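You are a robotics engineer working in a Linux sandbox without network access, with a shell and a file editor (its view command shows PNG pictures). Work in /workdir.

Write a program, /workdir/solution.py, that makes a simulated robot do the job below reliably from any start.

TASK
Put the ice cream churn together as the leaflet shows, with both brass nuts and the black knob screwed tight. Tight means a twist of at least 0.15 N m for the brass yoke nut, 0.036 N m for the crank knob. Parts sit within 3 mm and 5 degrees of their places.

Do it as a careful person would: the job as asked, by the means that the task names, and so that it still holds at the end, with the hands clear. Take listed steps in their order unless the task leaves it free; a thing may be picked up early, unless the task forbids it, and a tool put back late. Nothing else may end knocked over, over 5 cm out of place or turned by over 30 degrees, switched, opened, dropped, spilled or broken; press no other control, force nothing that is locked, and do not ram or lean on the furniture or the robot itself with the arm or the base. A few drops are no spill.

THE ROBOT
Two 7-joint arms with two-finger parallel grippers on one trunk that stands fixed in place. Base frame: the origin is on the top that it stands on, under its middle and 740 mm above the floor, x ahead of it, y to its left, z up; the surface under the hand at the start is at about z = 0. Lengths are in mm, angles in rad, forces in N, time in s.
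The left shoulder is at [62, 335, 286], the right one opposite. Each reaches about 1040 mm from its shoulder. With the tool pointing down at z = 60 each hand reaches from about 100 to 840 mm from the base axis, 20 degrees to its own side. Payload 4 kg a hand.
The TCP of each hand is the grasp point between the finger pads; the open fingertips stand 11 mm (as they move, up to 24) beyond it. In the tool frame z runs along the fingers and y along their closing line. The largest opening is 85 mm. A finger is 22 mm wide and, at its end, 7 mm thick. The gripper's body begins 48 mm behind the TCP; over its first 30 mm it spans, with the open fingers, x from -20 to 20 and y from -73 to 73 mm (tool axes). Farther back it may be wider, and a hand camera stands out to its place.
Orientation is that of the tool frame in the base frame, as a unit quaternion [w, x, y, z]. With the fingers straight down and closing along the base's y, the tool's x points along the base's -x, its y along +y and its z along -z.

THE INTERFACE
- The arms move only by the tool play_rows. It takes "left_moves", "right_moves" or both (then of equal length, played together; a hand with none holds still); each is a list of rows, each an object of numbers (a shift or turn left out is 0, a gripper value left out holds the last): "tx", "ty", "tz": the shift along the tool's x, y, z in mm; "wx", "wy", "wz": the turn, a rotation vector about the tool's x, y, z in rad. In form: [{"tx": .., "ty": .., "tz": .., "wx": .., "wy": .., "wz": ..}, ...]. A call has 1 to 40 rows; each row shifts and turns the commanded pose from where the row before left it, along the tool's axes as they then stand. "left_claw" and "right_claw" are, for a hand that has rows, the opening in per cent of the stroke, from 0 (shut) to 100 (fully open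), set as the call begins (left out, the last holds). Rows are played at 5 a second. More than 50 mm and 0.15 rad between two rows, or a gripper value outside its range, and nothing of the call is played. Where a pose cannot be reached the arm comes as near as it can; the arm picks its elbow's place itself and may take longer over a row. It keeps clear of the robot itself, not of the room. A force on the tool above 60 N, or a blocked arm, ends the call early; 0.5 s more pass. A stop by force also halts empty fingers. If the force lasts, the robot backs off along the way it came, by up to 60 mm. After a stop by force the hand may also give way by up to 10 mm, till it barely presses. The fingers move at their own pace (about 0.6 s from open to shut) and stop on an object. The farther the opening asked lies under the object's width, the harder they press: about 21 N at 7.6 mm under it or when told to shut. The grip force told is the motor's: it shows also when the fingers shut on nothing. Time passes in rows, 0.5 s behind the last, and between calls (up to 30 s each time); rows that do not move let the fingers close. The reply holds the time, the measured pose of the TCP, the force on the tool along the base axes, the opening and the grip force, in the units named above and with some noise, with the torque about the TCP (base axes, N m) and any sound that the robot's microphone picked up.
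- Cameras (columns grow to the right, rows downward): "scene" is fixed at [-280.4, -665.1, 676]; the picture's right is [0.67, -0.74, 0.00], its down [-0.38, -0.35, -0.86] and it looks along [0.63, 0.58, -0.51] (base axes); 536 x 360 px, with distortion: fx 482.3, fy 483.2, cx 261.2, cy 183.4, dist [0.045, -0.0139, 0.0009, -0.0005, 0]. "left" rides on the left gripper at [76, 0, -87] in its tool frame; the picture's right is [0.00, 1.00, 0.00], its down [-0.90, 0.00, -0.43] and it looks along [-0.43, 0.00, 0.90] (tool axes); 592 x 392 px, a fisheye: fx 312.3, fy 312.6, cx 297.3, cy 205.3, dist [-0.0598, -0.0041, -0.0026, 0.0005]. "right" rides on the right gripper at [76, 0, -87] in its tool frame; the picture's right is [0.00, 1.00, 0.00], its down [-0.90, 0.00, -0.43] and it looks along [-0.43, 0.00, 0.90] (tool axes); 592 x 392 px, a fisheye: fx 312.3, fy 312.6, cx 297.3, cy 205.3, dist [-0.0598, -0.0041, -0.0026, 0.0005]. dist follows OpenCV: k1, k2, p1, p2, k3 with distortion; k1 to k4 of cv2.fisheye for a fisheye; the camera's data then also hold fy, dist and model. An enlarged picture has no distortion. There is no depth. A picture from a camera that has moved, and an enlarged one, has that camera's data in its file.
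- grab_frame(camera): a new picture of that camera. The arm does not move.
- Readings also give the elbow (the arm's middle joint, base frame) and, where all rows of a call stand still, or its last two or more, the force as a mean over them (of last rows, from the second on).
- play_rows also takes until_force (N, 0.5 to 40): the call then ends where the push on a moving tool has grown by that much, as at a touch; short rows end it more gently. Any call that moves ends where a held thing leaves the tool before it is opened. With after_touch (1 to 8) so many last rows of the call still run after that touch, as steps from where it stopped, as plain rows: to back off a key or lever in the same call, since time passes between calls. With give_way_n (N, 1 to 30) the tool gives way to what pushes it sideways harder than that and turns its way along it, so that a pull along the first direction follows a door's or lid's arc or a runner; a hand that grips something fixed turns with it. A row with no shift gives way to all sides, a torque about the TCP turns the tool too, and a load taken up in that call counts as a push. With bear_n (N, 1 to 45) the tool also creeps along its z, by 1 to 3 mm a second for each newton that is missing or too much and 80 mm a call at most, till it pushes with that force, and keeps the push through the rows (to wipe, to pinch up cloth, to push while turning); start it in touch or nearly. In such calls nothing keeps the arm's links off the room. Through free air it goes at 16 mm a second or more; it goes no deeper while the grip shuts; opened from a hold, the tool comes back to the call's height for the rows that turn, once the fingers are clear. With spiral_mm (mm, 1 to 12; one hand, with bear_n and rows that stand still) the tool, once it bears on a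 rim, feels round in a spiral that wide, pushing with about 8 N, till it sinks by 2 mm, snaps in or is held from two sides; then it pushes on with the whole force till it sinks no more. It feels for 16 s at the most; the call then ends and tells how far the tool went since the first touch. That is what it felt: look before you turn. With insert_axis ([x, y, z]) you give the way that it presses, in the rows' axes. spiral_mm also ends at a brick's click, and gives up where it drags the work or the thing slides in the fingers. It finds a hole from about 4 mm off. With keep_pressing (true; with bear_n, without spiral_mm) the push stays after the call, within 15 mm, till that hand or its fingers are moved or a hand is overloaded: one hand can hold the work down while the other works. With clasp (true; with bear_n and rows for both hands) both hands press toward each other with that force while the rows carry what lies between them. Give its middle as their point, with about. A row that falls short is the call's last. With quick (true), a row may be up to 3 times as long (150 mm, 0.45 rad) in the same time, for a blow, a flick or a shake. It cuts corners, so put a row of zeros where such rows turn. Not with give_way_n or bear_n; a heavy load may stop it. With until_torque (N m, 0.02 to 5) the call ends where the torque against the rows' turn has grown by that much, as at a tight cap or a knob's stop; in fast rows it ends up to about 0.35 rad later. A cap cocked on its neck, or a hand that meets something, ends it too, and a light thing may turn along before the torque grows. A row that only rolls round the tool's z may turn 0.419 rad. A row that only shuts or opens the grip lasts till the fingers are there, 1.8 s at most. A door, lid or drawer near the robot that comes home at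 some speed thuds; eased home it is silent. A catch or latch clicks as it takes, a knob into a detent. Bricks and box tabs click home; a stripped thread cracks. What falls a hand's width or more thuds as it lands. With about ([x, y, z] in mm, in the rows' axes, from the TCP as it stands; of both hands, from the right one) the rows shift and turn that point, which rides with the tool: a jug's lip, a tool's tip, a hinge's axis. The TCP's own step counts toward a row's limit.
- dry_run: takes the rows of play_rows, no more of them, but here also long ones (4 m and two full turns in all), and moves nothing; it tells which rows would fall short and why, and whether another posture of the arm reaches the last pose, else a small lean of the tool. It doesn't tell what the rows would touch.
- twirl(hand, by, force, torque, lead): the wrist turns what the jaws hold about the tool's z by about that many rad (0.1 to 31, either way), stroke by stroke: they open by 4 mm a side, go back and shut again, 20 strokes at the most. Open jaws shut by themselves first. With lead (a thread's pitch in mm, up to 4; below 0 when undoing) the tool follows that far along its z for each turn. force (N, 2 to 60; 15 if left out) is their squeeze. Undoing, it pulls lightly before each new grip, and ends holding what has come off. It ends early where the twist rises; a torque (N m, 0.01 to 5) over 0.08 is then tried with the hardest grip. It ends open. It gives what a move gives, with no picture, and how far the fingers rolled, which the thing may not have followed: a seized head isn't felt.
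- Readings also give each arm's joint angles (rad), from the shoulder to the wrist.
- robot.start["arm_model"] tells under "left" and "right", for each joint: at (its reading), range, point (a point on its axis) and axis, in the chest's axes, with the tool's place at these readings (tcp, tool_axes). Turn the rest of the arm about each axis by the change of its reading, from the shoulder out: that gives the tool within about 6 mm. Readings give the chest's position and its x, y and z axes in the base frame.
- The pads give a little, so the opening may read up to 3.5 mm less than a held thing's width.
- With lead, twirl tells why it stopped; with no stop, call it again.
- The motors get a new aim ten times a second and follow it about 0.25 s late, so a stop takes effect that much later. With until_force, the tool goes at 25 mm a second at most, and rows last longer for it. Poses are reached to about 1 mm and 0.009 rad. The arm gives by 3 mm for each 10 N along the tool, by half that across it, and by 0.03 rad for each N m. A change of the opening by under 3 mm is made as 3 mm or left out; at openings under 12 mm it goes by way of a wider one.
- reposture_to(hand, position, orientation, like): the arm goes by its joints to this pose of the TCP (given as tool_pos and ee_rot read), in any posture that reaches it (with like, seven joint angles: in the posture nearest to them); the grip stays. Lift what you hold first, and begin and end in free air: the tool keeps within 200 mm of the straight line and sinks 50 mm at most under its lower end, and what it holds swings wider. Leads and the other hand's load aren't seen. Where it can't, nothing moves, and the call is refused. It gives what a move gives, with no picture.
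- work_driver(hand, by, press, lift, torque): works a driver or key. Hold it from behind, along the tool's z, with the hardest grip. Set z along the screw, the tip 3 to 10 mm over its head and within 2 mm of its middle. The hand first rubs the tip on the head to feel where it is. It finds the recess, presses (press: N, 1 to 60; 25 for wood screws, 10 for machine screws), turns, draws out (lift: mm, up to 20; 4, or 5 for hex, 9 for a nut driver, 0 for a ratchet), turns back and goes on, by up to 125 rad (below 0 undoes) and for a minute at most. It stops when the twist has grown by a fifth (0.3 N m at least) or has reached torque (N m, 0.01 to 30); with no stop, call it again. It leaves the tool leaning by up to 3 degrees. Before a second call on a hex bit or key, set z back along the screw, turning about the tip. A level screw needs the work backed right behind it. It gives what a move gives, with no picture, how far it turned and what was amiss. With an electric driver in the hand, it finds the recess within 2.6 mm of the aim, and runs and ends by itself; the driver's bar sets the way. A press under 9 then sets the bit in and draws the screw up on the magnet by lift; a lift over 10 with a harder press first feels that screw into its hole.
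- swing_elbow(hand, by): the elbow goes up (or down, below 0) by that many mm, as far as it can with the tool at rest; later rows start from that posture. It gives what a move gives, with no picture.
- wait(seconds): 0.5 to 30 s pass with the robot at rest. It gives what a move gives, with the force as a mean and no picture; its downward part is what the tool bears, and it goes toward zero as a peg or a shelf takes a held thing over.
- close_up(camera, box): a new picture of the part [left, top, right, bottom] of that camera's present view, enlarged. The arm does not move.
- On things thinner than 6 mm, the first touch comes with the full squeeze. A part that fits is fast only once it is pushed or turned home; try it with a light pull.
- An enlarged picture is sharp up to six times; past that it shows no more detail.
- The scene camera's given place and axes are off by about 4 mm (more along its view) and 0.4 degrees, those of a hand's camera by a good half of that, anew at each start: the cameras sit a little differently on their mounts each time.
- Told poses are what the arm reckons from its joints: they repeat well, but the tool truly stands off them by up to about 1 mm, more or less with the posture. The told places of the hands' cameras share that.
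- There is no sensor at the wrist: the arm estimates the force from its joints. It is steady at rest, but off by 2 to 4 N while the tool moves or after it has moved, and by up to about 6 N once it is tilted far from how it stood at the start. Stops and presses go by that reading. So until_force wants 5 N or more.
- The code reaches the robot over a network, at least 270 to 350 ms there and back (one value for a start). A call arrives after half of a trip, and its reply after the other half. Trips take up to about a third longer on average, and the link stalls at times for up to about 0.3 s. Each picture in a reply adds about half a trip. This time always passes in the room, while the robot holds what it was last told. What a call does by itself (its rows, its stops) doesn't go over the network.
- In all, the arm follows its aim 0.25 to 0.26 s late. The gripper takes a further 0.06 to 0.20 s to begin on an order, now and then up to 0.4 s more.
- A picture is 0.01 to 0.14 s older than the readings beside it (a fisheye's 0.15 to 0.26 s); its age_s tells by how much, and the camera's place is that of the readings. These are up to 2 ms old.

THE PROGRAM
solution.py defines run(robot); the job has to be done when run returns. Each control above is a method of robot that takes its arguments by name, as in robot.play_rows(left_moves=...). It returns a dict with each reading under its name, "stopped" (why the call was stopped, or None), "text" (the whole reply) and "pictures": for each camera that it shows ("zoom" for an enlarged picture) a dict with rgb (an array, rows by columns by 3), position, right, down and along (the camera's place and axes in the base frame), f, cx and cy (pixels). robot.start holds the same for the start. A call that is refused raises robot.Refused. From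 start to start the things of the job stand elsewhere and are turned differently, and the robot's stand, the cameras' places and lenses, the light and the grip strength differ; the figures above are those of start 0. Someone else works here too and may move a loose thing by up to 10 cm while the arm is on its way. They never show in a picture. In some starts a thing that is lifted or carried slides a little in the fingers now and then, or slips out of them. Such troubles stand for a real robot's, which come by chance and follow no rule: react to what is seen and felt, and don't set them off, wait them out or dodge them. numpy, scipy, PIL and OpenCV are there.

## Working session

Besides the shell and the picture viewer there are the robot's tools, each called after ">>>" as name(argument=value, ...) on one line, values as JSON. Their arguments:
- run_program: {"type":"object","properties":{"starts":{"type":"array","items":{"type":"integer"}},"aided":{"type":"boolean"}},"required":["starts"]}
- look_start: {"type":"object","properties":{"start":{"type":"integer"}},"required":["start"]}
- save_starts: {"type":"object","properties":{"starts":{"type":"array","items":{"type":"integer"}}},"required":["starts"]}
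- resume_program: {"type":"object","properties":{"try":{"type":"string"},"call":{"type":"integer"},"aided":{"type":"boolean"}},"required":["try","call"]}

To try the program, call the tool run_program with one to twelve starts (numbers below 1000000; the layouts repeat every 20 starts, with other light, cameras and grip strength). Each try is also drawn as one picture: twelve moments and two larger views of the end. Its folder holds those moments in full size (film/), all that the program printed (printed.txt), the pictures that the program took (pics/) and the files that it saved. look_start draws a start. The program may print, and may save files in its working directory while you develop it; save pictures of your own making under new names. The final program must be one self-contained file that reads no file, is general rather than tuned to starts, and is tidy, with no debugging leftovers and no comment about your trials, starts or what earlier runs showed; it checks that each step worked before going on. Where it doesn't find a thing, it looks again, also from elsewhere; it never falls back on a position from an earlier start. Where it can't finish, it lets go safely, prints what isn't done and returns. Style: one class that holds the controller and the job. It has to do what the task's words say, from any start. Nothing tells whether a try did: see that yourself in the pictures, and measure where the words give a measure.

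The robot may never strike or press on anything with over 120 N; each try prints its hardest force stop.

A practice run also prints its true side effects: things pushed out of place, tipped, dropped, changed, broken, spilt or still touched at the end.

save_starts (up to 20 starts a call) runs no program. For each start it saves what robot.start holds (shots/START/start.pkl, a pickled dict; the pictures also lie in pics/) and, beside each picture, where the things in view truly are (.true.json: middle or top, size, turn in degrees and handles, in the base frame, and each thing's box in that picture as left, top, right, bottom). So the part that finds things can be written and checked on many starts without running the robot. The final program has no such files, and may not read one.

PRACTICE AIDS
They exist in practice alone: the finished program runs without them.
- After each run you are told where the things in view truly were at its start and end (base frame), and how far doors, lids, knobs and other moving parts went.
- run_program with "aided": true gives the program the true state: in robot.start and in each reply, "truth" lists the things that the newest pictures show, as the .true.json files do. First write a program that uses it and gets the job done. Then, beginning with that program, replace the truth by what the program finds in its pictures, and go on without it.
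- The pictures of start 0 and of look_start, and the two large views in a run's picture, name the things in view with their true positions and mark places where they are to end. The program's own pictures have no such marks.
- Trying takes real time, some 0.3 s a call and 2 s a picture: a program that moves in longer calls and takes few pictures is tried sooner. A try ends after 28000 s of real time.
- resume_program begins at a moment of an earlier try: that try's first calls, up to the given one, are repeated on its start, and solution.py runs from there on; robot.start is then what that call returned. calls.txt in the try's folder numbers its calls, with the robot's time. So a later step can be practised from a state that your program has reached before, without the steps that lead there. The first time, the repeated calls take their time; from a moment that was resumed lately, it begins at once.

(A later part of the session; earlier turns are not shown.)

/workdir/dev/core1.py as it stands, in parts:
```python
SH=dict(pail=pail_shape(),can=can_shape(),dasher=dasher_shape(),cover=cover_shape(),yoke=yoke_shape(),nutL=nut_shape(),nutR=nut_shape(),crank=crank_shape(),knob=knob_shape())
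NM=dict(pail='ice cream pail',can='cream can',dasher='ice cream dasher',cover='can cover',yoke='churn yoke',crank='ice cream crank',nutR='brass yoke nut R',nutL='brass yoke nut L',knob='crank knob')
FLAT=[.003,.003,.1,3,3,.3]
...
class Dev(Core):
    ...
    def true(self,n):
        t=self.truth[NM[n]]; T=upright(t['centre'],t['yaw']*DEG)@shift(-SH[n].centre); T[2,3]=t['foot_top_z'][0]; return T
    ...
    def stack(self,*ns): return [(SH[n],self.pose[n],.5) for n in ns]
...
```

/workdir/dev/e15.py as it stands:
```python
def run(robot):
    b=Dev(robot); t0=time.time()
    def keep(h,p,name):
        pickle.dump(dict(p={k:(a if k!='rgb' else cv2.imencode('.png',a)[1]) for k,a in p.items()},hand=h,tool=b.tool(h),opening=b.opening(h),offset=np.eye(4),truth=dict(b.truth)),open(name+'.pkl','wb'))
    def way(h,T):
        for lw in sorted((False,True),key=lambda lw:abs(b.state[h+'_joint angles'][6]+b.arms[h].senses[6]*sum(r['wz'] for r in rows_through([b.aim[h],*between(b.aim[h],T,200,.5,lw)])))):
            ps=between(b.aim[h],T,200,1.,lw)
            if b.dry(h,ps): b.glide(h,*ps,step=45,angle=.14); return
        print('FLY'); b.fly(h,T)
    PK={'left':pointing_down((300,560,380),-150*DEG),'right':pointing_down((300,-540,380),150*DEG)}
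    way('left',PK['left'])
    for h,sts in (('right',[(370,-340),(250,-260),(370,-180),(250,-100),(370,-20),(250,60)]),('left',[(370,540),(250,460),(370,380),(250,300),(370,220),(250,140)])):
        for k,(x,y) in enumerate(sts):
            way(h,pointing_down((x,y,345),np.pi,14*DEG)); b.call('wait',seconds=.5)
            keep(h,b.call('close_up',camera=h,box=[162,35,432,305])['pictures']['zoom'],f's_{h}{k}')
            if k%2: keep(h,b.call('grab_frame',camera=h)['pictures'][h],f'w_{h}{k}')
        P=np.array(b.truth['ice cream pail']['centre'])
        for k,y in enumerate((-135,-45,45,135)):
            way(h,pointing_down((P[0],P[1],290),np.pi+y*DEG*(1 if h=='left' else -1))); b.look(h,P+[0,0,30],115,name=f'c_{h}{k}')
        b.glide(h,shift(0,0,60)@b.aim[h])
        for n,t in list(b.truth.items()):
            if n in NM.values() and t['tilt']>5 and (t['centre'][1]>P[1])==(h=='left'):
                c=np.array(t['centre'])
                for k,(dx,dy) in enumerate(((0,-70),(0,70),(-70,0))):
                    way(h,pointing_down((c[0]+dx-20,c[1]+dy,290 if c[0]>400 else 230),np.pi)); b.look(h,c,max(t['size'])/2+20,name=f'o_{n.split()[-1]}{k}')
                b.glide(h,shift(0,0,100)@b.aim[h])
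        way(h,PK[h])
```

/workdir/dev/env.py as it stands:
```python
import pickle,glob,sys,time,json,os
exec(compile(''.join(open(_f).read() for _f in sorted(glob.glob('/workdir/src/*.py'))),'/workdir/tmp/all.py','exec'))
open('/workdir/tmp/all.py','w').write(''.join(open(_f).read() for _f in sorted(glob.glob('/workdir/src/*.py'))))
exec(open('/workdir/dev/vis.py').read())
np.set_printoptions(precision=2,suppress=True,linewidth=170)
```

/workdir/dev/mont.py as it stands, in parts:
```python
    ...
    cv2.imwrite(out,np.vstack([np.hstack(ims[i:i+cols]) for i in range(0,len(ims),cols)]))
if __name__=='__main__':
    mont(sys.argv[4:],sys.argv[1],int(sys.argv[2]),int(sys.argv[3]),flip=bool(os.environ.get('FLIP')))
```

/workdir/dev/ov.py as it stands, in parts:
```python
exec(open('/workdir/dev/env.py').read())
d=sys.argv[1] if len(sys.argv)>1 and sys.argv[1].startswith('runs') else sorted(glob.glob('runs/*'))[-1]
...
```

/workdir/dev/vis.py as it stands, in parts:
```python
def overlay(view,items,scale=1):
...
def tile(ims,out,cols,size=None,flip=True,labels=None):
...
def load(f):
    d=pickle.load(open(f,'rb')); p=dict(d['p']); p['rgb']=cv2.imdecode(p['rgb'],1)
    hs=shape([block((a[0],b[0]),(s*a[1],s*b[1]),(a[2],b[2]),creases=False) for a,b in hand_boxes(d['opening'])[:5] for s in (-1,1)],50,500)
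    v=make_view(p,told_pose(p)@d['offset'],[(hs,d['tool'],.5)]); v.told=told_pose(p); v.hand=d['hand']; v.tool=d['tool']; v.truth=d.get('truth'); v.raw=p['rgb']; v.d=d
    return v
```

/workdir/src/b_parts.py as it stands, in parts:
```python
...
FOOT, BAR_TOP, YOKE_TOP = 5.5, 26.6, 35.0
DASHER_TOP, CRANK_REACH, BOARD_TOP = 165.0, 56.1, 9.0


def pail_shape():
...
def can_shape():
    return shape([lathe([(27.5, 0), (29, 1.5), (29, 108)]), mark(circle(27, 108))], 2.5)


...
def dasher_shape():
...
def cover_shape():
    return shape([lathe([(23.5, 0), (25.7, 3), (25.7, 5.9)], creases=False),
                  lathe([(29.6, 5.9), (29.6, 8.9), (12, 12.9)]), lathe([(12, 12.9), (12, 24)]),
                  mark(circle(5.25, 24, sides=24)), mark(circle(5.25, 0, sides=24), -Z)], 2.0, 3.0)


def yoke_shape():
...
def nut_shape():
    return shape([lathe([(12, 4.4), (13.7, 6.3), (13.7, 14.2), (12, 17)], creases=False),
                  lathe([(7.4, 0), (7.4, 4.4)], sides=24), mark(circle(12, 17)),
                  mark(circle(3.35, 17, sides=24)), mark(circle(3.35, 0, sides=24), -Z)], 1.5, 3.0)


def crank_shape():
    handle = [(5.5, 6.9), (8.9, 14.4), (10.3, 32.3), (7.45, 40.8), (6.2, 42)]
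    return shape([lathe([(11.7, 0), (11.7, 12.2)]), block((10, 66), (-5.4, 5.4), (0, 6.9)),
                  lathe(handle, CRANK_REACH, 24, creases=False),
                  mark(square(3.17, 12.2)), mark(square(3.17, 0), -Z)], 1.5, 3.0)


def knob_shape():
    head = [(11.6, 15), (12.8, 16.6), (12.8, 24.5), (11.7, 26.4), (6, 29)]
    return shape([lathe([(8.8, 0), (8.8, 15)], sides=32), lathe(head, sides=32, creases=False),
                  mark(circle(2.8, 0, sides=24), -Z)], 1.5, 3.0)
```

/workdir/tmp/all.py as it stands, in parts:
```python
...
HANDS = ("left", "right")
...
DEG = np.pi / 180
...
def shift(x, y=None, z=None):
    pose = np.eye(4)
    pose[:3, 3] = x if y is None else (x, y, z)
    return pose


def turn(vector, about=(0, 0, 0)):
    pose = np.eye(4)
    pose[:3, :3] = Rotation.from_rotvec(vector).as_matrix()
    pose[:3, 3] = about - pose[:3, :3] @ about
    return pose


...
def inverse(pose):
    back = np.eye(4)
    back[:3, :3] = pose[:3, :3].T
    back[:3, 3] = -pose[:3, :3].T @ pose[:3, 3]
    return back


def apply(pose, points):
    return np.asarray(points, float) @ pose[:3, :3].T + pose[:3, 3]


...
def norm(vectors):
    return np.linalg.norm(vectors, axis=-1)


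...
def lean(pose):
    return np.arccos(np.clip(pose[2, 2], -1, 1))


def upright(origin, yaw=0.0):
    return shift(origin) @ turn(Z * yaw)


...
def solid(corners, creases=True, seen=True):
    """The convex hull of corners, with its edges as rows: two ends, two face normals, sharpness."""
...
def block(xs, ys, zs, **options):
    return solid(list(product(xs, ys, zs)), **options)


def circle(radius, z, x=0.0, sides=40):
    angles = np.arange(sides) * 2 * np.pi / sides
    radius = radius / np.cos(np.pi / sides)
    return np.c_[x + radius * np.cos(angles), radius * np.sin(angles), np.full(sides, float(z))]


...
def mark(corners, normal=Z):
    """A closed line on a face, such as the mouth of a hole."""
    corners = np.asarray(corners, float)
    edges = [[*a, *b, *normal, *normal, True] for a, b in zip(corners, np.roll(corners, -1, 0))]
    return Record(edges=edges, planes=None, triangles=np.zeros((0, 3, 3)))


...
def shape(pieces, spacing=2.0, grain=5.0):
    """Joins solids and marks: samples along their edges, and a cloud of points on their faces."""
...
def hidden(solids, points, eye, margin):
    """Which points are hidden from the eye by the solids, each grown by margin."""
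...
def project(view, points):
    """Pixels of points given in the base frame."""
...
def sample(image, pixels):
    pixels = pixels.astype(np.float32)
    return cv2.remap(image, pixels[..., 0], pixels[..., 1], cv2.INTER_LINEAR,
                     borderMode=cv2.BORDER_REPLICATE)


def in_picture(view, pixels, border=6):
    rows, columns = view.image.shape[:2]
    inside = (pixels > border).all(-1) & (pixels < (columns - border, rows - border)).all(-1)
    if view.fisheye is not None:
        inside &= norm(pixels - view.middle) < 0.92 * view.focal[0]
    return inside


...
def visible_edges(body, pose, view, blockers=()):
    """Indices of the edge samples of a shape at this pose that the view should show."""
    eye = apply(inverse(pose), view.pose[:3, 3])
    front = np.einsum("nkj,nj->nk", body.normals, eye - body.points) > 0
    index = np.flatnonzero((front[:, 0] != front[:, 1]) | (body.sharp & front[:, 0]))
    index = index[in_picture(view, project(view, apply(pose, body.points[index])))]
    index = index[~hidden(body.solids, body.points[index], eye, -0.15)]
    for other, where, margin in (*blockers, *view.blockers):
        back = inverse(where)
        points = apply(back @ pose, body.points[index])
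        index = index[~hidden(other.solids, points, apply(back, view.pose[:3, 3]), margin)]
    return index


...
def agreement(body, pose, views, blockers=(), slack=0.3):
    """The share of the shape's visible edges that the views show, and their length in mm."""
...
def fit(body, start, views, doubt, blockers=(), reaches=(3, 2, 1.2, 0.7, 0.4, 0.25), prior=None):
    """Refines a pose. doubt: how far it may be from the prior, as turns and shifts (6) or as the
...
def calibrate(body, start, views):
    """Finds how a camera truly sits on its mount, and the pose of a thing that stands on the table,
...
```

View /workdir/tmp/a.png

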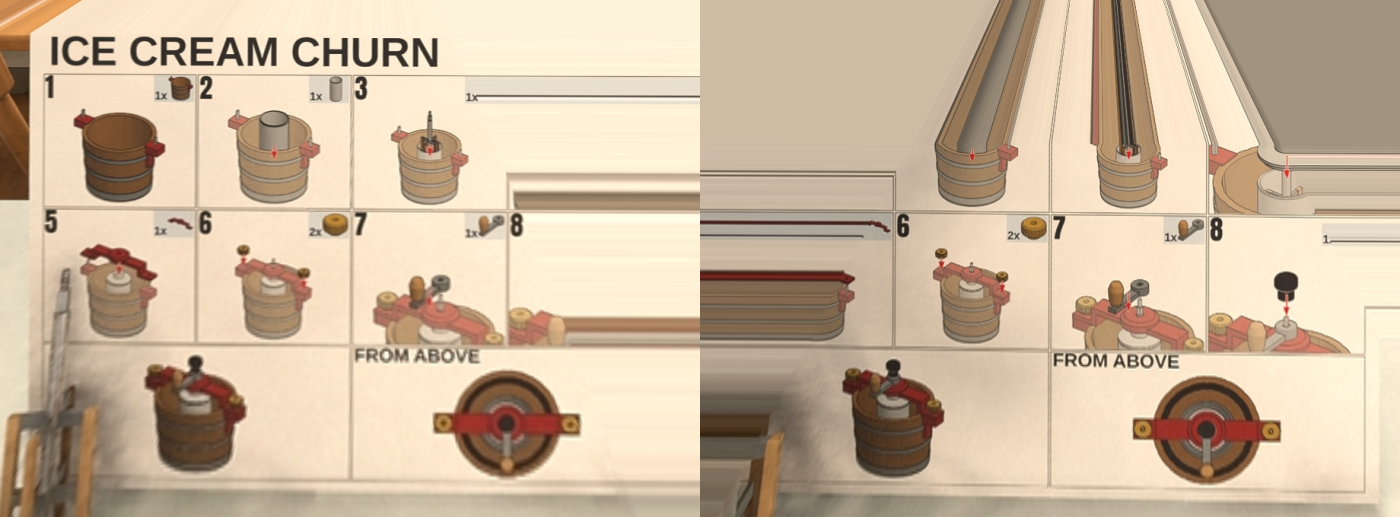

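```bash
cd /workdir && python3 - <<'E'
exec(open('dev/env.py').read())
vs=[load(f'runs/024_start6/s_left{k}.pkl') for k in (0,1,2)]
print({k:v for k,v in vs[-1].truth['small yellow t-shirt'].items() if k in('size','foot_top_z')})
x,y=np.meshgrid(np.arange(600,360,-1.),np.arange(640,430,-1.),indexing='ij'); best=[]
zs=np.arange(0,130,2.)
for z in zs:
    P=np.stack([x,y,x*0+z],-1).reshape(-1,3)
    g=[sample(v.image,project(v,P).reshape(*x.shape,2)).mean(-1) for v in (vs[0],vs[2])]
    g=[a-cv2.GaussianBlur(a,(0,0),4) for a in g]; B=lambda a:cv2.GaussianBlur(a,(0,0),6)
    best.append(B(g[0]*g[1])/np.sqrt(B(g[0]**2)*B(g[1]**2)+.01))
H=zs[np.argmax(best,0)]; print(H[10::20,5::15].astype(int))
E
cat > src/c2_search.py <<'E'
# ---------------------------------------------------------------- searching the table

CELL, LEVEL, WAYS = 2.0, 4.0, 8


def table_edges(view, half=320):
    """The view's edges laid on the table's plane round the camera, one map for each direction,
    and a last map that tells how much each cell counts."""
    eye = view.pose[:3, 3]
    steps = np.arange(-half, half + 1.0)
    x, y = np.meshgrid(steps, steps, indexing="ij")
    points = np.stack([eye[0] + x, eye[1] + y, 0 * x], -1)
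    pixels = project(view, points.reshape(-1, 3)).reshape(*x.shape, 2)
    flat = sample(view.image, pixels)
    dx, dy = np.gradient(flat, axis=(0, 1))
    double = ((dx + 1j * dy) ** 2).sum(-1)
    rise, angle = np.sqrt(np.abs(double)), np.angle(double) / 2
    here, across = np.stack([y, x], -1) + half, np.stack([np.sin(angle), np.cos(angle)], -1)
    ridge = (rise >= sample(rise, here + across)) & (rise >= sample(rise, here - across))
    clear = ridge * rise ** 2 / (rise ** 2 + view.noise ** 2)
    weight = np.exp(-(x ** 2 + y ** 2) / (0.45 * eye[2]) ** 2) * in_picture(view, pixels)
    for body, pose, _ in view.blockers:
        back = inverse(pose)
        free = ~hidden(body.solids, apply(back, points[::8, ::8].reshape(-1, 3)), apply(back, eye), 2)
        weight *= cv2.resize(free.reshape(x[::8, ::8].shape).astype(float), x.shape)
    maps = []
    for way in range(WAYS):
        fits = clear * np.maximum(np.cos(2 * (angle - way * np.pi / WAYS)), 0) ** 3
        fits = cv2.GaussianBlur(cv2.dilate(fits.astype(np.float32), np.ones((3, 3))), (0, 0), 1.0)
        maps.append((fits - 0.8 * cv2.GaussianBlur(fits, (0, 0), 6)) * weight)
    return np.array([*maps, weight], np.float32)[:, ::2, ::2]


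def edge_volume(views, top=170):
    """Edge strength by height, direction and place: where the views agree there is a real edge."""
    eyes = np.array([view.pose[:3, 3] for view in views])
    low = eyes[:, :2].min(0) - 320
    rows, columns = np.ceil((eyes[:, :2].max(0) + 320 - low) / CELL).astype(int)
    maps = [table_edges(view) for view in views]
    levels = []
    for z in np.arange(0, top, LEVEL):
        total = np.zeros((WAYS + 1, rows, columns), np.float32)
        for eye, layers in zip(eyes, maps):
            scale = 1 - z / eye[2]
            row, column = (eye[:2] - low) / CELL - scale * (len(layers[0]) // 2)
            warp = np.array([[scale, 0, column], [0, scale, row]])
            total += [cv2.warpAffine(layer, warp, (columns, rows)) for layer in layers]
        levels.append((100 * total[:-1] / (total[-1] + 0.25)).astype(np.int8))
    return Record(levels=levels, low=low)


def template(body, pose, count=80):
    """Evenly spread samples of the level edges that a shape shows from above, and their normals' angles."""
    eye = apply(inverse(pose), (0, 0, 700))
    front = np.einsum("nkj,nj->nk", body.normals, eye - body.points) > 0
    points, tangents = apply(pose, body.points), body.tangents @ pose[:3, :3].T
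    shown = (front[:, 0] != front[:, 1]) | (body.sharp & front[:, 0])
    shown &= ~hidden(body.solids, body.points, eye, -0.15) & (points[:, 2] < 165)
    lengths = np.cumsum(shown * body.lengths * norm(tangents[:, :2]) ** 3)
    index = np.searchsorted(lengths, (np.arange(count) + 0.5) / count * lengths[-1])
    return points[index], np.arctan2(-tangents[index, 0], tangents[index, 1])


def proposals(volume, body, rests, period, count):
    """The likeliest poses of a shape on the table: its rests, turned and shifted all over."""
    margin = int(body.radius / CELL) + 2
    rows, columns = volume.levels[0].shape[1:]
    found = []
    for rest in rests:
        points, angles = template(body, rest)
        levels = np.clip(np.round(points[:, 2] / LEVEL).astype(int), 0, len(volume.levels) - 1)
        reach = norm(points[:, :2]).max()
        sweep = period if lean(rest) % np.pi < 0.01 else 2 * np.pi
        best = np.zeros((rows - 2 * margin, columns - 2 * margin), np.int16)
        best_yaw = np.zeros(best.shape, np.float32)
        for yaw in np.linspace(0, sweep, max(1, int(sweep * min(reach, 100) / 4)), endpoint=False):
            cells = np.round(apply(turn(Z * yaw), points)[:, :2] / CELL).astype(int) + margin
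            ways = np.round((angles + yaw) / np.pi * WAYS).astype(int) % WAYS
            score = np.zeros_like(best)
            for level, way, (i, j) in zip(levels, ways, cells):
                score += volume.levels[level][way, i:i + best.shape[0], j:j + best.shape[1]]
            best_yaw[score > best] = yaw
            np.maximum(best, score, out=best)
        for i, j in zip(*np.nonzero((best == maximum_filter(best, 9)) & (best > best.max() * 0.5))):
            place = volume.low + (np.array([i, j]) + margin) * CELL
            found.append((best[i, j] / len(points) / 100, upright((*place, 0), best_yaw[i, j]) @ rest))
    return sorted(found, key=lambda entry: -entry[0])[:count]


def resting(body, pose, ground=0.0):
    """The pose shifted so that the shape's middle is over the origin and its lowest point on the ground."""
    middle = apply(pose, body.centre)
    return shift(-middle[0], -middle[1], ground - apply(pose, body.corners)[:, 2].min()) @ pose


E
cat >> src/b_parts.py <<'E'

def board_shape():
    return shape([block((-110, 110), (-100, 100), (0, BOARD_TOP))], 6.0, 6.0)


def leaflet_shape():
    slope = np.array([0.5, 0, 0.866])
    face = np.cross(Y, -slope)
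    pieces = [solid([s * slope + y * Y + x * X for s in (0, 305) for y in (-210, 210) for x in (0, 4)]),
              block((4, 193), (-210, 210), (0, 4), seen=False),
              solid([(x, y, z) for x, z in ((20, 0), (150, 0), (150, 240)) for y in (-150, 150)], seen=False)]
    for low, high, width in ((4, 93, 203), (93, 182, 101.5), (182, 271, 101.5), (93, 271, 203), (4, 271, 0.1)):
        corners = ((low, -width), (low, width), (high, width), (high, -width))
        pieces.append(mark([s * slope + y * Y + 0.3 * face for s, y in corners], face))
    return shape(pieces, 8.0, 8.0)


def rounded(half_x, half_y, radius, z):
    ring = circle(radius, z, sides=28) @ turn(Z * np.pi / 28)[:3, :3]
    return ring + np.sign(ring) * (half_x - radius, half_y - radius, 0)


def basket_shape():
    laundry = np.vstack([rounded(100, 92, 40, 45), rounded(60, 50, 40, 100)])
    return shape([solid(np.vstack([rounded(117, 97, 24, 0), rounded(122.5, 102.5, 28, 45)])),
                  mark(rounded(119, 99, 25, 45)), solid(laundry, seen=False)], 6.0, 5.0)

E
mv src/c2_search.py src/cs_search.py; ls src
```

```text
{}
[[ 66  20  30  34  38  44  72  34  36  34  40   4  44  44]
 [ 40 114  70  76  76  78  84  48  48  44  32  26  22  46]
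 [126  58 116 124 128  82  86  86  42  26  28  28  28  46]
 [ 44  14  16  16  16  82  84  98 102  92  86  56  40  46]
 [ 68 120   0   0   0  96 100 106 118 104  46  48  40  38]
 [104 128  24  38  46  98 106 116  98  96  94  48  44  38]
 [ 96   0  14  42  78  84  82  56  74  80  10  46  40  40]
 [114  14 100  56  58  56  56  68  74  72  72  36  40  42]
 [ 72 128  36  44  52  56  44  42  38  30  28  38  40 110]
 [126   8  14  14  10   8  14  14  32  24  26   2  32  34]
 [  0   8   6 128   6   6  10  16   6   6   4   4  22  46]
 [ 24   8  36  48  40  64  38  50  76  38  38  22  26  48]]
a_geom.py
b_parts.py
c_fit.py
cs_search.py
d_arm.py
```

```bash
cd /workdir && sed -i 's/rounded(100, 92, 40, 45), rounded(60, 50, 40, 100)/rounded(90, 75, 40, 45), rounded(50, 45, 40, 110)/' src/b_parts.py && cat > dev/det1.py <<'E'
exec(open('/workdir/dev/env.py').read())
SH=dict(pail=pail_shape(),leaflet=leaflet_shape(),basket=basket_shape(),board=board_shape(),yoke=yoke_shape(),can=can_shape(),dasher=dasher_shape(),cover=cover_shape(),crank=crank_shape(),nut=nut_shape(),knob=knob_shape())
NM=dict(pail='ice cream pail',leaflet='churn leaflet',basket='ironing basket',board='churn board',can='cream can',dasher='ice cream dasher',cover='can cover',yoke='churn yoke',crank='ice cream crank',nut='brass yoke nut',knob='crank knob')
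R=dict(pail=[(0,0)],leaflet=[(0,0)],basket=[(0,0)],board=[(0,0)],can=[(0,0),(90,0)],dasher=[(0,0),(90,45),(90,0),(40,0),(40,45),(60,0),(60,45)],cover=[(0,0),(180,0),(14,0)],yoke=[(0,0),(180,0),(65,90)],crank=[(0,0),(90,90),(90,-90)],nut=[(0,0),(180,0),(90,0)],knob=[(0,0),(180,0),(90,0)])
PER=dict(pail=180,leaflet=360,basket=180,board=180,can=0,dasher=90,cover=0,yoke=180,crank=360,nut=0,knob=0)
def survey(s):
    d=f'runs/024_start{s}'
    vs=[load(f) for f in sorted(glob.glob(d+'/s_*.pkl'))]
    t=[t for t in json.load(open(f'shots/{s}/pics/000_scene.true.json'))['things']]
    tr=dict((x['name']+str(k),x) for k,x in enumerate(t))
    for v in vs:
        for n,x in v.truth.items():
            if not any(norm(np.array(x['centre'])-y['centre'])<5 for y in tr.values()): tr[n]=x
    P=[x for x in tr.values() if x['name']=='ice cream pail'][0]; P=upright((*P['centre'][:2],0),P['yaw']*DEG)
    for h in HANDS:
        cs=[load(f) for f in sorted(glob.glob(d+f'/c_{h}*.pkl'))]
        _,off=calibrate(SH['pail'],P,cs)
        for v in vs:
            if v.hand==h: v.pose=v.told@off
    return vs,list(tr.values())
def nearest(vs,p,n=4):
    vs=[v for v in vs if in_picture(v,project(v,p[None]))[0]]
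    return sorted(vs,key=lambda v:norm(v.pose[:2,3]-p[:2]))[:n]
if __name__=='__main__':
  for s in sys.argv[1].split(','):
    vs,tr=survey(int(s)); t0=time.time(); vol=edge_volume(vs); print('start',s,'vol',time.time()-t0)
    for n,b in SH.items():
        t0=time.time()
        rests=[resting(b,turn(Y*a*DEG)@turn(Z*r*DEG),g) for a,r in R[n] for g in ((0,) if n in('pail','leaflet','basket','board') else (0,9))]
        if n=='leaflet': rests=[resting(b,np.eye(4))]
        ps=proposals(vol,b,rests,PER[n]*DEG,12); t1=time.time()
        ts=[np.array(x['centre']) for x in tr if NM[n] in x['name']]; out=[]
        for sc,P in ps:
            c=apply(P,b.centre); near=nearest(vs,c,4 if b.radius<120 else 6)
            Q=fit(b,P,near,[.1,.1,.1,3,3,4] if b.radius<120 else [.002,.002,.1,3,3,.5]); a=agreement(b,Q,near)[0]
            e=min(norm(apply(Q,b.centre)-t) for t in ts) if ts else -1
            out.append(f"{sc:.2f}/{a:.2f}/{lean(Q)/DEG:.0f}"+(f"*{e:.0f}" if e<9 else ''))
        print(f'{n:7s} {t1-t0:.1f} {time.time()-t1:.1f}',' '.join(out))
E
python3 dev/det1.py 6,1
```

```text
start 6 vol 5.287491321563721
pail    0.1 0.1 0.27/0.75/0*1
leaflet 0.1 0.5 0.15/0.21/0 0.15/0.23/0 0.14/0.22/0 0.14/0.21/0 0.14/0.20/0 0.14/0.28/0 0.13/0.20/0 0.13/0.25/0 0.13/0.23/0 0.13/0.25/0 0.13/0.26/0 0.13/0.26/0
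basket  0.1 0.6 0.15/0.51/0 0.14/0.35/0 0.13/0.25/0 0.13/0.35/0 0.12/0.24/0 0.12/0.22/0 0.12/0.23/0 0.12/0.32/0 0.11/0.44/0 0.11/0.21/0 0.11/0.27/0 0.11/0.24/0
board   0.1 0.6 0.36/0.70/0*2 0.35/0.67/0*2 0.23/0.34/0 0.23/0.43/0 0.22/0.37/0 0.21/0.34/0 0.21/0.36/0 0.21/0.31/0 0.20/0.37/0 0.20/0.31/0 0.20/0.50/0 0.20/0.33/0
yoke    1.0 0.7 0.28/0.73/3*1 0.28/0.73/3*1 0.17/0.34/174*6 0.15/0.35/65 0.15/0.24/173 0.14/0.32/175*9 0.14/0.33/175 0.14/0.35/65 0.14/0.30/67 0.14/0.34/65 0.14/0.34/175 0.14/0.34/178
can     0.4 0.4 0.20/0.28/89 0.20/0.26/88 0.20/0.26/90 0.20/0.66/90*1 0.19/0.34/90 0.19/0.38/93 0.18/0.31/94 0.18/0.26/88 0.18/0.23/91 0.17/0.34/89 0.17/0.36/85 0.17/0.27/87
dasher  2.7 0.7 0.19/0.47/0*1 0.16/0.36/1*8 0.14/0.29/92 0.14/0.25/90 0.14/0.30/91 0.14/0.33/90 0.14/0.30/90 0.14/0.30/89 0.14/0.32/90 0.13/0.29/91 0.13/0.27/90 0.13/0.30/90
cover   0.3 0.6 0.34/0.73/0*1 0.30/0.73/0*1 0.27/0.73/0*1 0.25/0.73/0*1 0.25/0.48/177 0.20/0.38/7 0.19/0.31/16 0.18/0.37/178 0.18/0.23/16 0.18/0.37/16 0.18/0.38/175 0.17/0.27/15
crank   0.8 0.5 0.35/0.68/0*1 0.28/0.67/1*1 0.21/0.34/2 0.21/0.44/87 0.21/0.43/87 0.21/0.43/86 0.20/0.43/87 0.20/0.30/0 0.20/0.43/85 0.20/0.43/87 0.20/0.34/1 0.20/0.43/86
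nut     0.2 0.5 0.36/0.53/2*1 0.34/0.55/14 0.34/0.59/3*1 0.32/0.54/13 0.29/0.54/2*1 0.28/0.58/2*1 0.24/0.41/3 0.24/0.37/8 0.23/0.32/86 0.23/0.27/175 0.23/0.34/178*2 0.23/0.30/170
knob    0.2 0.4 0.39/0.52/9 0.38/0.43/8 0.37/0.48/6 0.34/0.48/5 0.31/0.53/6 0.29/0.36/6 0.29/0.37/175 0.27/0.37/177 0.26/0.39/9 0.26/0.54/179*1 0.25/0.30/4 0.24/0.40/4
start 1 vol 5.171950340270996
pail    0.1 0.1 0.26/0.69/0*1
leaflet 0.1 0.9 0.17/0.21/0 0.16/0.17/0 0.16/0.18/0 0.16/0.23/0 0.16/0.21/0 0.15/0.21/0 0.15/0.20/0 0.14/0.18/0 0.14/0.22/0 0.14/0.22/0 0.14/0.20/0 0.14/0.17/0
basket  0.1 0.3 0.24/0.49/0 0.16/0.36/0 0.15/0.34/0 0.13/0.28/0 0.12/0.32/0 0.12/0.28/0
board   0.1 0.6 0.34/0.64/0*1 0.26/0.65/0*2 0.21/0.37/0 0.20/0.43/0 0.20/0.39/0 0.19/0.35/0 0.19/0.32/0 0.18/0.35/0 0.18/0.45/0 0.18/0.30/0 0.18/0.44/0 0.17/0.36/0
yoke    1.0 0.8 0.30/0.75/3*1 0.28/0.75/3*1 0.17/0.27/177*4 0.15/0.29/179*5 0.13/0.22/66 0.13/0.30/178 0.13/0.27/65 0.12/0.20/64 0.12/0.26/65 0.12/0.24/66 0.12/0.27/70 0.12/0.23/67
can     0.4 0.4 0.40/0.62/1*1 0.30/0.61/1*1 0.22/0.28/93 0.20/0.34/89 0.20/0.31/89 0.20/0.30/92 0.20/0.24/89 0.20/0.41/89 0.19/0.32/93 0.19/0.33/94 0.19/0.30/87 0.19/0.28/93
dasher  2.6 0.8 0.18/0.63/40*1 0.14/0.29/61 0.14/0.38/39*5 0.14/0.31/93 0.14/0.27/59 0.14/0.28/62 0.14/0.29/93 0.14/0.31/4 0.14/0.27/60 0.13/0.28/90 0.13/0.24/2 0.13/0.25/90
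cover   0.3 0.6 0.33/0.73/0*1 0.27/0.73/0*1 0.25/0.73/0*1 0.23/0.73/0*1 0.22/0.43/171 0.21/0.35/11 0.20/0.33/14 0.19/0.40/6 0.19/0.40/7 0.17/0.37/177 0.16/0.33/5 0.16/0.40/174
crank   0.8 0.7 0.35/0.63/1*1 0.26/0.63/0*1 0.21/0.34/2 0.20/0.33/1 0.20/0.31/95 0.20/0.33/3 0.20/0.30/3 0.19/0.32/2 0.19/0.31/2 0.19/0.27/95 0.19/0.42/84 0.19/0.43/89
nut     0.2 0.5 0.37/0.51/3*1 0.35/0.64/2*2 0.31/0.49/8 0.27/0.51/4*2 0.25/0.64/2*2 0.25/0.46/5 0.22/0.47/1 0.22/0.29/81 0.22/0.31/172 0.21/0.31/85 0.21/0.30/8 0.21/0.31/177*1
knob    0.2 0.4 0.41/0.54/10 0.40/0.72/0*1 0.40/0.51/15 0.35/0.50/9 0.35/0.54/11 0.31/0.47/10 0.30/0.72/0*1 0.27/0.35/177 0.25/0.44/8 0.24/0.42/4 0.23/0.28/6 0.23/0.24/175
```

```bash
cd /workdir
cat dev/e1.py dev/e2.py dev/e3.py dev/e12.py dev/e13.py | cut -c1-330; grep -h -o "\['[^]]*twist[^]]*\]" runs/015*/printed.txt runs/02[12]*/printed.txt | tail -4 | cut -c1-420
```

```text
def run(robot):
    b=Core(robot); t0=time.time()
    park={'left':pointing_down((330,560,380)),'right':pointing_down((330,-520,380))}
    b.fly('left',park['left'])
    P=np.array(b.truth['ice cream pail']['centre'])
    for h,cy,s in (('right',-190,-1),('left',310,1)):
        for k,(dx,dy,yaw,pitch) in enumerate([(-40,0,0,8),(20,110,-90,0),(70,0,180,0),(20,-130,90,0)]):
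            b.fly(h,pointing_down((330+dx,cy+s*dy,360),s*yaw*DEG,pitch*DEG)); b.look(h,name=f's_{h}{k}')
        poses=[pointing_down((P[0],P[1],270),y*DEG) for y in (0,90,180,270)]
        for k,T in enumerate(poses):
            b.fly(h,shift(0,0,70)@T if k==0 else T)
            if k==0: b.glide(h,T)
            b.look(h,P+[0,0,30],115,name=f'c_{h}{k}')
        b.glide(h,shift(0,0,90)@T)
        b.fly(h,park[h])
    print(time.time()-t0)
def run(robot):
    b=Dev(robot); t0=time.time()
    park={'left':pointing_down((330,560,380)),'right':pointing_down((330,-520,380))}
    b.fly('left',park['left']); b.calib('right'); b.go('right',park['right']); b.calib('left'); b.save('cal')
    h='left'; P=b.pose['pail']
    def put(n,goal,rise,yaw):
        H=b.held[n]; T=goal@inverse(H); T=turn(Z*wrap(yaw-wrap(heading(T)-np.pi)),goal[:3,3])@T
        return T
    b.pick(h,'can',(0,0,98),58,0,90,local=False); b.inhand(h,'can')
    T=put('can',upright((*P[:2,3],14)),0,-60*DEG); b.go(h,shift(0,0,150)@T,[T]); b.glide(h,shift(0,0,30)@T); b.glide(h,shift(0,0,-4)@T,until_force=8); b.rep(h,'can down')
    b.pose['can']=b.tool(h)@b.held['can']; print(show(b.pose['can'])); b.grip(h,70); b.glide(h,shift(0,0,120)@T); b.save('can')
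    b.pick(h,'dasher',(0,0,150),9,-90*DEG,70); b.inhand(h,'dasher')
    C=b.pose['can']; T=put('dasher',upright((*C[:2,3],16)),0,-60*DEG); b.go(h,shift(0,0,140)@T,[T],up=360); b.glide(h,shift(0,0,112)@T); b.look(h,name='d_over'); b.glide(h,shift(0,0,-4)@T,until_force=8); b.rep(h,'dasher down')
    b.pose['dasher']=b.tool(h)@b.held['dasher']; print(show(b.pose['dasher'])); b.grip(h,40); b.glide(h,shift(0,0,60)@T)
    vs=b.two(h,shift(0,0,60)@T,C[:3,3]+[0,0,120],70,'t_dasher'); b.refit(vs,'can',[.003,.003,.1,2,2,.5],['pail','dasher']); b.refit(vs,'dasher',[.02,.02,.1,2,2,1],['pail','can']); b.tr('can','dasher','pail'); b.save('dasher')
    print(time.time()-t0)
def run(robot):
    b=Dev(robot,'/workdir/runs/010_start5/ck_dasher.pkl'); t0=time.time(); h='left'; P=b.pose['pail']
    b.pose['dasher'][2,3]=18
    b.pick(h,'cover',(0,0,37),24,-90*DEG,70,local=False); b.inhand(h,'cover')
    D=b.pose['dasher']; tip=apply(D,(0,0,165)); T=b.put('cover',upright((*tip[:2],116)),-60*DEG)
    b.go(h,shift(0,0,80)@T,[T],up=340); b.look(h,tip,45,name='c_over'); b.glide(h,shift(0,0,-4)@T,until_force=8); b.rep(h,'cover down')
    b.pose['cover']=b.tool(h)@b.held['cover']; print(show(b.pose['cover'])); b.grip(h,50); b.glide(h,shift(0,0,70)@T)
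    vs=b.two(h,shift(0,0,70)@T,tip-[0,0,35],55,'t_cover'); b.refit(vs,'cover',[.02,.02,.1,2,2,2],['pail','dasher','can']); b.refit(vs,'dasher',[.02,.02,.1,2,2,1],['pail','can','cover']); b.tr('can','dasher','cover','pail')
    b.go(h,PARK[h]); b.save('cover'); h='right'
    b.pick(h,'yoke',(0,0,36),52,0,110); b.inhand(h,'yoke')
    T=b.put('yoke',P@shift(0,0,LUG_TOP)); b.go(h,shift(0,0,75)@T,[T],up=340); b.inhand(h,'yoke',b.stack('pail','dasher','cover'))
    T=b.put('yoke',P@shift(0,0,LUG_TOP)); b.save('yokeover'); b.glide(h,shift(0,0,-4)@T,until_force=8); b.rep(h,'yoke down')
    b.pose['yoke']=b.tool(h)@b.held['yoke']; print(show(b.pose['yoke'])); b.look(h,name='y_down'); b.grip(h,80); b.glide(h,shift(0,0,100)@T)
    vs=b.two(h,shift(0,0,100)@T,P[:3,3]+[0,0,140],110,'t_yoke'); b.refit(vs,'yoke',[.02,.02,.1,2,2,2],['pail','dasher']);  b.refit(vs,'pail',FLAT,['yoke','cover','can']); b.tr('can','dasher','cover','pail','yoke'); b.save('yoke')
    print(time.time()-t0)
def run(robot):
    b=Dev(robot,'/workdir/runs/019_start5/ck_free.pkl'); t0=time.time(); h='right'; P=b.pose['pail']
    def st(tag):
        b.call('grab_frame',camera=h); k,c,d,cn=(b.truth[NM[n]] for n in('knob','crank','dasher','can')); print(tag,'knob',k['yaw'],k['foot_top_z'],'crank',c['yaw'],c['tilt'],c['foot_top_z'],'dasher',d['yaw'],d['foot_top_z'],'rel',((k['yaw']-c['yaw'])%360),b.state['right_wrist_force'])
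    def roll(a,**o):
        n=int(np.ceil(abs(a)/.41)); r=b.call('play_rows',right_moves=[dict(wz=a/n)]*n,**o); b.aim[h]=b.tool(h)
    C=np.array([305.8,63.7,209]); A=pointing_down(C,-79*DEG)
    for k,(F,a) in enumerate([(10,3),(10,3),(10,3),(10,2),(6,1),(6,1),(10,1),(10,1),(15,1),(20,1),(30,1)]):
        b.grip(h,0); roll(a,bear_n=F); f=b.state['right_wrist_force']; b.grip(h,38); roll(-a); b.glide(h,A); st((F,a,f))
        if k==3: b.save('near')
    print(time.time()-t0)
def run(robot):
    b=Dev(robot,'/workdir/runs/021_start5/ck_near.pkl'); t0=time.time(); h='left'; P=b.pose['pail']
    def st(tag):
        b.call('grab_frame',camera=h); k,c,d,cn=(b.truth[NM[n]] for n in('knob','crank','dasher','can')); print(tag,'knob',k['yaw'],k['foot_top_z'],'crank',c['yaw'],c['tilt'],'dasher',d['yaw'],'rel',((k['yaw']-c['yaw'])%360)); return c['yaw']
    az=-82*DEG; C=np.array([305.8,63.9,208])
    u=np.array([np.cos(az),np.sin(az),0]); z=unit(-u-.3*Z); y=np.cross(Z,u); x=np.cross(y,z)
    if x[2]<0: x,y=-x,-y
    H=frame(x,y,z,C*(1,1,0)+56*u+Z*188-8*z)
    b.glide('right',shift(0,0,100)@b.aim['right'],shift(0,-120,130)@b.aim['right'])
    b.fly('right',shift(0,0,150)@H@shift(0,0,-90),[H]); b.glide('right',H@shift(0,0,-90),H,claw=40); b.grip('right',24); b.rep('right')
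    A=pointing_down(C,0); b.go(h,shift(0,0,40)@A,[A]); b.glide(h,A,claw=38); st('held'); b.save('held')
    for tq in (.02,.036,.06,.06,.1,.1,.15,.2,.3):
        b.glide(h,A); b.call('twirl',hand=h,by=2.5,lead=0.8,torque=tq); b.rep(h,'twirl'); b.aim[h]=b.tool(h); st(tq)
    print(time.time()-t0)
['fingers rolled: 0.052', 'strokes: 2', 'stopped: the twist at the wrist rose to the torque asked for']
['fingers rolled: 0.035', 'strokes: 2', 'stopped: the twist at the wrist rose to the torque asked for']
['fingers rolled: 0.035', 'strokes: 2', 'stopped: the twist at the wrist rose to the torque asked for']
['fingers rolled: 0.14', 'strokes: 2', 'stopped: the twist at the wrist rose to the torque asked for']
```

```bash
cd /workdir && cat >> src/b_parts.py <<'E'

def thing(body, period, rests=((0, 0),), grips=(), loose=True, dark=False):
    """period: the turn after which it looks the same, 0 if round. rests: its tilts and rolls on
    the table. grips: where the fingers may hold it. Angles in degrees."""
    poses = []
    for (tilt, roll), ground in product(rests, (0, BOARD_TOP) if grips else (0,)):
        poses.append(resting(body, turn(Y * tilt * DEG) @ turn(Z * roll * DEG), ground))
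    return Record(body=body, period=period * DEG, rests=poses, grips=grips, dark=dark, pose=None)


def grip(width, low, high, x=0.0, ways=None, last=True):
    """A round stretch from low to high along a part's z. ways: the closing directions allowed,
    if not all. last: whether the part can be mounted in this grip."""
    return Record(width=width, low=low, high=high, x=x, ways=ways, last=last)


def resting(body, pose, ground=0.0):
    """The pose shifted so that the shape's middle is over the origin and its foot on the ground."""
    middle = apply(pose, body.centre)
    return shift(-middle[0], -middle[1], ground - apply(pose, body.corners)[:, 2].min()) @ pose


def catalogue():
    """All things on the table, in the order in which they are looked for."""
    every_side = ((0, 0), (180, 0), (90, 0))
    leaning = ((0, 0), (90, 45), (90, 0), (40, 0), (40, 45), (60, 0), (60, 45))
    things = {"pail": thing(pail_shape(), 180), "leaflet": thing(leaflet_shape(), 360),
              "basket": thing(basket_shape(), 180)}
    things.update({name: thing(board_shape(), 180) for name in BOARDS})
    things.update(
        yoke=thing(yoke_shape(), 180, ((0, 0), (180, 0), (65, 90)), [grip(49.5, 20.9, 31.8, ways=(90, 270))]),
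        can=thing(can_shape(), 0, ((0, 0), (90, 0)), [grip(58, 76, 108), grip(58, 4, 76, last=False)]),
        dasher=thing(dasher_shape(), 90, leaning, [grip(8.9, 120, 141), grip(8.9, 98, 120, last=False)]),
        cover=thing(cover_shape(), 0, ((0, 0), (180, 0), (14, 0)), [grip(24, 12.9, 24)]),
        crank=thing(crank_shape(), 360, ((0, 0), (90, 90), (90, -90)),
                    [grip(23.6, 0, 12.2, ways=(90, 270)), grip(20, 16, 36, CRANK_REACH, last=False)]),
        knob=thing(knob_shape(), 0, every_side, [grip(25.6, 16.6, 24.5)], dark=True))
    things.update({name: thing(nut_shape(), 0, every_side, [grip(27.2, 6.3, 14.2)]) for name in NUTS})
    return things

E
python3 - <<'E'
import re
p='/workdir/src/b_parts.py'; s=open(p).read()
s=s.replace("DASHER_TOP, CRANK_REACH, BOARD_TOP = 165.0, 56.1, 9.0\n","DASHER_TOP, CRANK_REACH, BOARD_TOP = 165.0, 56.1, 9.0\nBOARDS, NUTS = (\"first board\", \"second board\"), (\"first nut\", \"second nut\")\n").replace(", loose=True","")
open(p,'w').write(s)
p='/workdir/src/cs_search.py'; s=open(p).read()
s=s[:s.index("def proposals")]
s=s.replace("eyes[:, :2].min(0) - 320","eyes[:, :2].min(0) - 260").replace("eyes[:, :2].max(0) + 320","eyes[:, :2].max(0) + 280")
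s+='''def proposals(volume, item, count):
    """The likeliest poses of a thing on the table: its rests, turned and shifted all over."""
    rows, columns = volume.levels[0].shape[1:]
    found = []
    for rest in item.rests:
        points, angles = template(item.body, rest)
        levels = np.clip(np.round(points[:, 2] / LEVEL).astype(int), 0, len(volume.levels) - 1)
        sweep = item.period if abs(rest[2, 2]) > 0.999 else 2 * np.pi
        turns = max(1, int(sweep * min(norm(points[:, :2]).max(), 200) / 4))
        best, best_yaw = np.zeros((rows, columns), np.int16), np.zeros((rows, columns), np.float32)
        for yaw in np.linspace(0, sweep, turns, endpoint=False):
            cells = np.round(apply(turn(Z * yaw), points)[:, :2] / CELL).astype(int)
            ways = np.round((angles + yaw) / np.pi * WAYS).astype(int) % WAYS
            score = np.zeros_like(best)
            for level, way, (i, j) in zip(levels, ways, cells):
                layer = volume.levels[level][way, max(i, 0):rows + min(i, 0), max(j, 0):columns + min(j, 0)]
                score[max(-i, 0):rows - max(i, 0), max(-j, 0):columns - max(j, 0)] += layer
            best_yaw[score > best] = yaw
            np.maximum(best, score, out=best)
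        for i, j in zip(*np.nonzero((best == maximum_filter(best, 9)) & (best > best.max() * 0.4))):
            place = volume.low + np.array([i, j]) * CELL
            found.append((best[i, j], upright((*place, 0), best_yaw[i, j]) @ rest))
    return [pose for _, pose in sorted(found, key=lambda entry: -entry[0])[:count]]


def overlap(body, pose, others):
    """The share of a shape's surface that lies in or on other shapes."""
    points = apply(pose, body.cloud[::len(body.cloud) // 150 + 1])
    inside = np.zeros(len(points), bool)
    for other, where, _ in others:
        if norm(apply(where, other.centre) - apply(pose, body.centre)) < other.radius + body.radius:
            local = apply(inverse(where), points)
            for piece in other.solids:
                inside |= (local @ piece.planes[:, :3].T + piece.planes[:, 3]).max(1) < 1.5
    return inside.mean()


def looks_dark(body, pose, views):
    """Whether the middle of a thing is far darker than the rest of the pictures."""
    points = apply(pose, 0.3 * body.centre + 0.7 * body.cloud[::len(body.cloud) // 60 + 1])
    shades = [np.median(sample(view.image, project(view, points)[None])) / np.median(view.image[::9, ::9])
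              for view in views]
    return np.min(shades) < 0.45


def search(volume, views, item, others, tries=14):
    """The pose of a thing that the views bear out best, clear of the others, and how well they do."""
    body = item.body
    doubt = (0.1, 0.1, 0.1, 3, 3, 4) if item.grips else (0.002, 0.002, 0.1, 3, 3, 0.5)
    best, best_score = None, 0.0
    for pose in proposals(volume, item, 200):
        if tries == 0 or overlap(body, pose, others) > 0.3:
            continue
        tries -= 1
        middle = apply(pose, body.centre)
        near = sorted(views, key=lambda view: norm(view.pose[:2, 3] - middle[:2]))
        near = [view for view in near if len(visible_edges(body, pose, view, others)) > 12]
        near = near[:4 if item.grips else 6]
        if len(near) < 2:
            continue
        pose = fit(body, pose, near, doubt, others)
        score = agreement(body, pose, near, others)[0] * (overlap(body, pose, others) < 0.3)
        score *= 1 if -4 < apply(pose, body.corners)[:, 2].min() < 18 else 0.5
        if body.radius < 30 and looks_dark(body, pose, near) != item.dark:
            score *= 0.7
        if score > best_score:
            best, best_score = pose, score
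    return best, best_score


'''
open(p,'w').write(s)
E
cat > dev/det2.py <<'E'
__name__='x'; exec(open('/workdir/dev/det1.py').read())
for s in sys.argv[1].split(','):
    vs,tr=survey(int(s)); t0=time.time(); vol=edge_volume(vs); th=catalogue(); out=[]
    for n,t in th.items():
        others=[(o.body,o.pose,.5) for m,o in th.items() if o.pose is not None and not (m in BOARDS and n not in BOARDS)]
        t.pose,sc=search(vol,vs,t,others); k=n.split()[-1]
        if t.pose is None: out.append(k+' NONE'); continue
        c=apply(t.pose,t.body.centre); e=min([norm(c-x['centre']) for x in tr if NM[k] in x['name']]+[99])
        out.append(f"{k} {sc:.2f}"+(f" L{lean(t.pose)/DEG:.0f}" if lean(t.pose)>.09 else '')+(f" E{e:.0f}" if e>2.5 else ''))
    print(s,'%.0fs'%(time.time()-t0),'; '.join(out)); pickle.dump({n:t.pose for n,t in th.items()},open(f'tmp/poses{s}.pkl','wb'))
E
(python3 dev/det2.py 0,1,3,6,7 > tmp/o1.txt 2>&1 &  python3 dev/det2.py 11,12,13,16,17 > tmp/o2.txt 2>&1; wait); cat tmp/o1.txt tmp/o2.txt
```

```text
0 39s pail 0.71; leaflet 0.56 E3; basket 0.51 E32; board 0.64; board 0.61; yoke 0.73; can 0.55; dasher 0.47; cover 0.61; crank 0.59 L87; knob 0.68; nut 0.44 L10; nut 0.44
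1 38s pail 0.61; leaflet 0.50; basket 0.52 E31; board 0.65; board 0.64; yoke 0.75; can 0.62; dasher 0.63 L40; cover 0.73; crank 0.63; knob 0.72; nut 0.64; nut 0.51
3 38s pail 0.54; leaflet 0.50 E4; basket 0.48 E32; board 0.70; board 0.60; yoke 0.77; can 0.57 L90 E3; dasher 0.42; cover 0.71; crank 0.70; knob 0.80; nut 0.59; nut 0.47
6 38s pail 0.75; leaflet 0.62 E7; basket 0.53 E32; board 0.68; board 0.66; yoke 0.73; can 0.66 L90; dasher 0.47; cover 0.73; crank 0.68; knob 0.65 L178; nut 0.59; nut 0.54
7 34s pail 0.67; leaflet 0.50 E19; basket 0.61 E32; board 0.64; board 0.64; yoke 0.73; can 0.79; dasher 0.55; cover 0.67 L13; crank 0.59; knob 0.68; nut 0.56 L6; nut 0.55
11 38s pail 0.62; leaflet 0.48 E5; basket 0.56 E32; board 0.58; board 0.56; yoke 0.65; can 0.70 L89 E3; dasher 0.55; cover 0.75; crank 0.47 L96 E99; knob 0.64; nut 0.54; nut 0.39 L7 E99
12 41s pail 0.48; leaflet 0.44 E9; basket 0.56 E32; board 0.65; board 0.56; yoke 0.68 E3; can 0.75; dasher 0.49 L91; cover 0.78; crank 0.57; knob 0.61; nut 0.65; nut 0.59
13 40s pail 0.72; leaflet 0.51; basket 0.50 E33; board 0.64; board 0.61; yoke 0.70; can 0.60; dasher 0.59 L89; cover 0.67; crank 0.64; knob 0.65; nut 0.64; nut 0.56
16 38s pail 0.76; leaflet 0.61; basket 0.41 E32; board 0.69; board 0.61; yoke 0.75; can 0.59; dasher 0.41; cover 0.73; crank 0.59 L86; knob 0.73; nut 0.70; nut 0.53
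17 34s pail 0.71; leaflet 0.55 E3; basket 0.45 E32; board 0.69; board 0.60; yoke 0.72; can 0.64; dasher 0.47; cover 0.74; crank 0.67 L12; knob 0.56 L99; nut 0.69; nut 0.49
```

```bash
cd /workdir && cat > dev/det3.py <<'E'
__name__='x'; exec(open('/workdir/dev/det1.py').read())
s=11; vs,tr=survey(s); po=pickle.load(open(f'tmp/poses{s}.pkl','rb')); th=catalogue(); ims=[]
print([(x['name'],x['centre'],x['tilt']) for x in tr if 'crank' in x['name'] or 'nut' in x['name']]); print(po['first nut'][:3,3],po['second nut'][:3,3])
def crop(v,items,c,r=45):
    im=overlay(v,items,3); u,w=(project(v,c[None])[0]*3).astype(int); im=cv2.copyMakeBorder(im,200,200,200,200,0); return im[w+200-3*r:w+200+3*r,u+200-3*r:u+200+3*r]
for x in tr:
    if 'nut' in x['name']:
        c=np.array(x['centre']); b=th['first nut'].body; near=nearest(vs,c,4); P=fit(b,upright((*c[:2],9)),near,(.1,.1,.1,3,3,4)); print(P[:3,3],lean(P)/DEG,[agreement(b,P,[v])[0].round(2) for v in near],looks_dark(b,P,near))
        ims+=[crop(v,[(b,P,())],c,30) for v in near]
tile(ims,'tmp/a.png',4,260,flip=False)
E
python3 dev/det3.py
```

```text
[('ice cream crank', [473.0, -117.0, 29.0], 17), ('brass yoke nut', [345.0, 258.0, 18.0], 0), ('brass yoke nut', [281.0, -210.0, 18.0], 0), ('crank knob', [262.0, -150.0, 24.0], 0)]
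[346.95 256.95   9.83] [453.48 -94.44   7.33]
[346.95 257.01  10.01] 2.1815090883844697 [np.float64(0.52), np.float64(0.49), np.float64(0.49), np.float64(0.51)] False
[ 280.17 -210.09    9.89] 4.925158116304377 [np.float64(0.44), np.float64(0.55), np.float64(0.49), np.float64(0.46)] True
```

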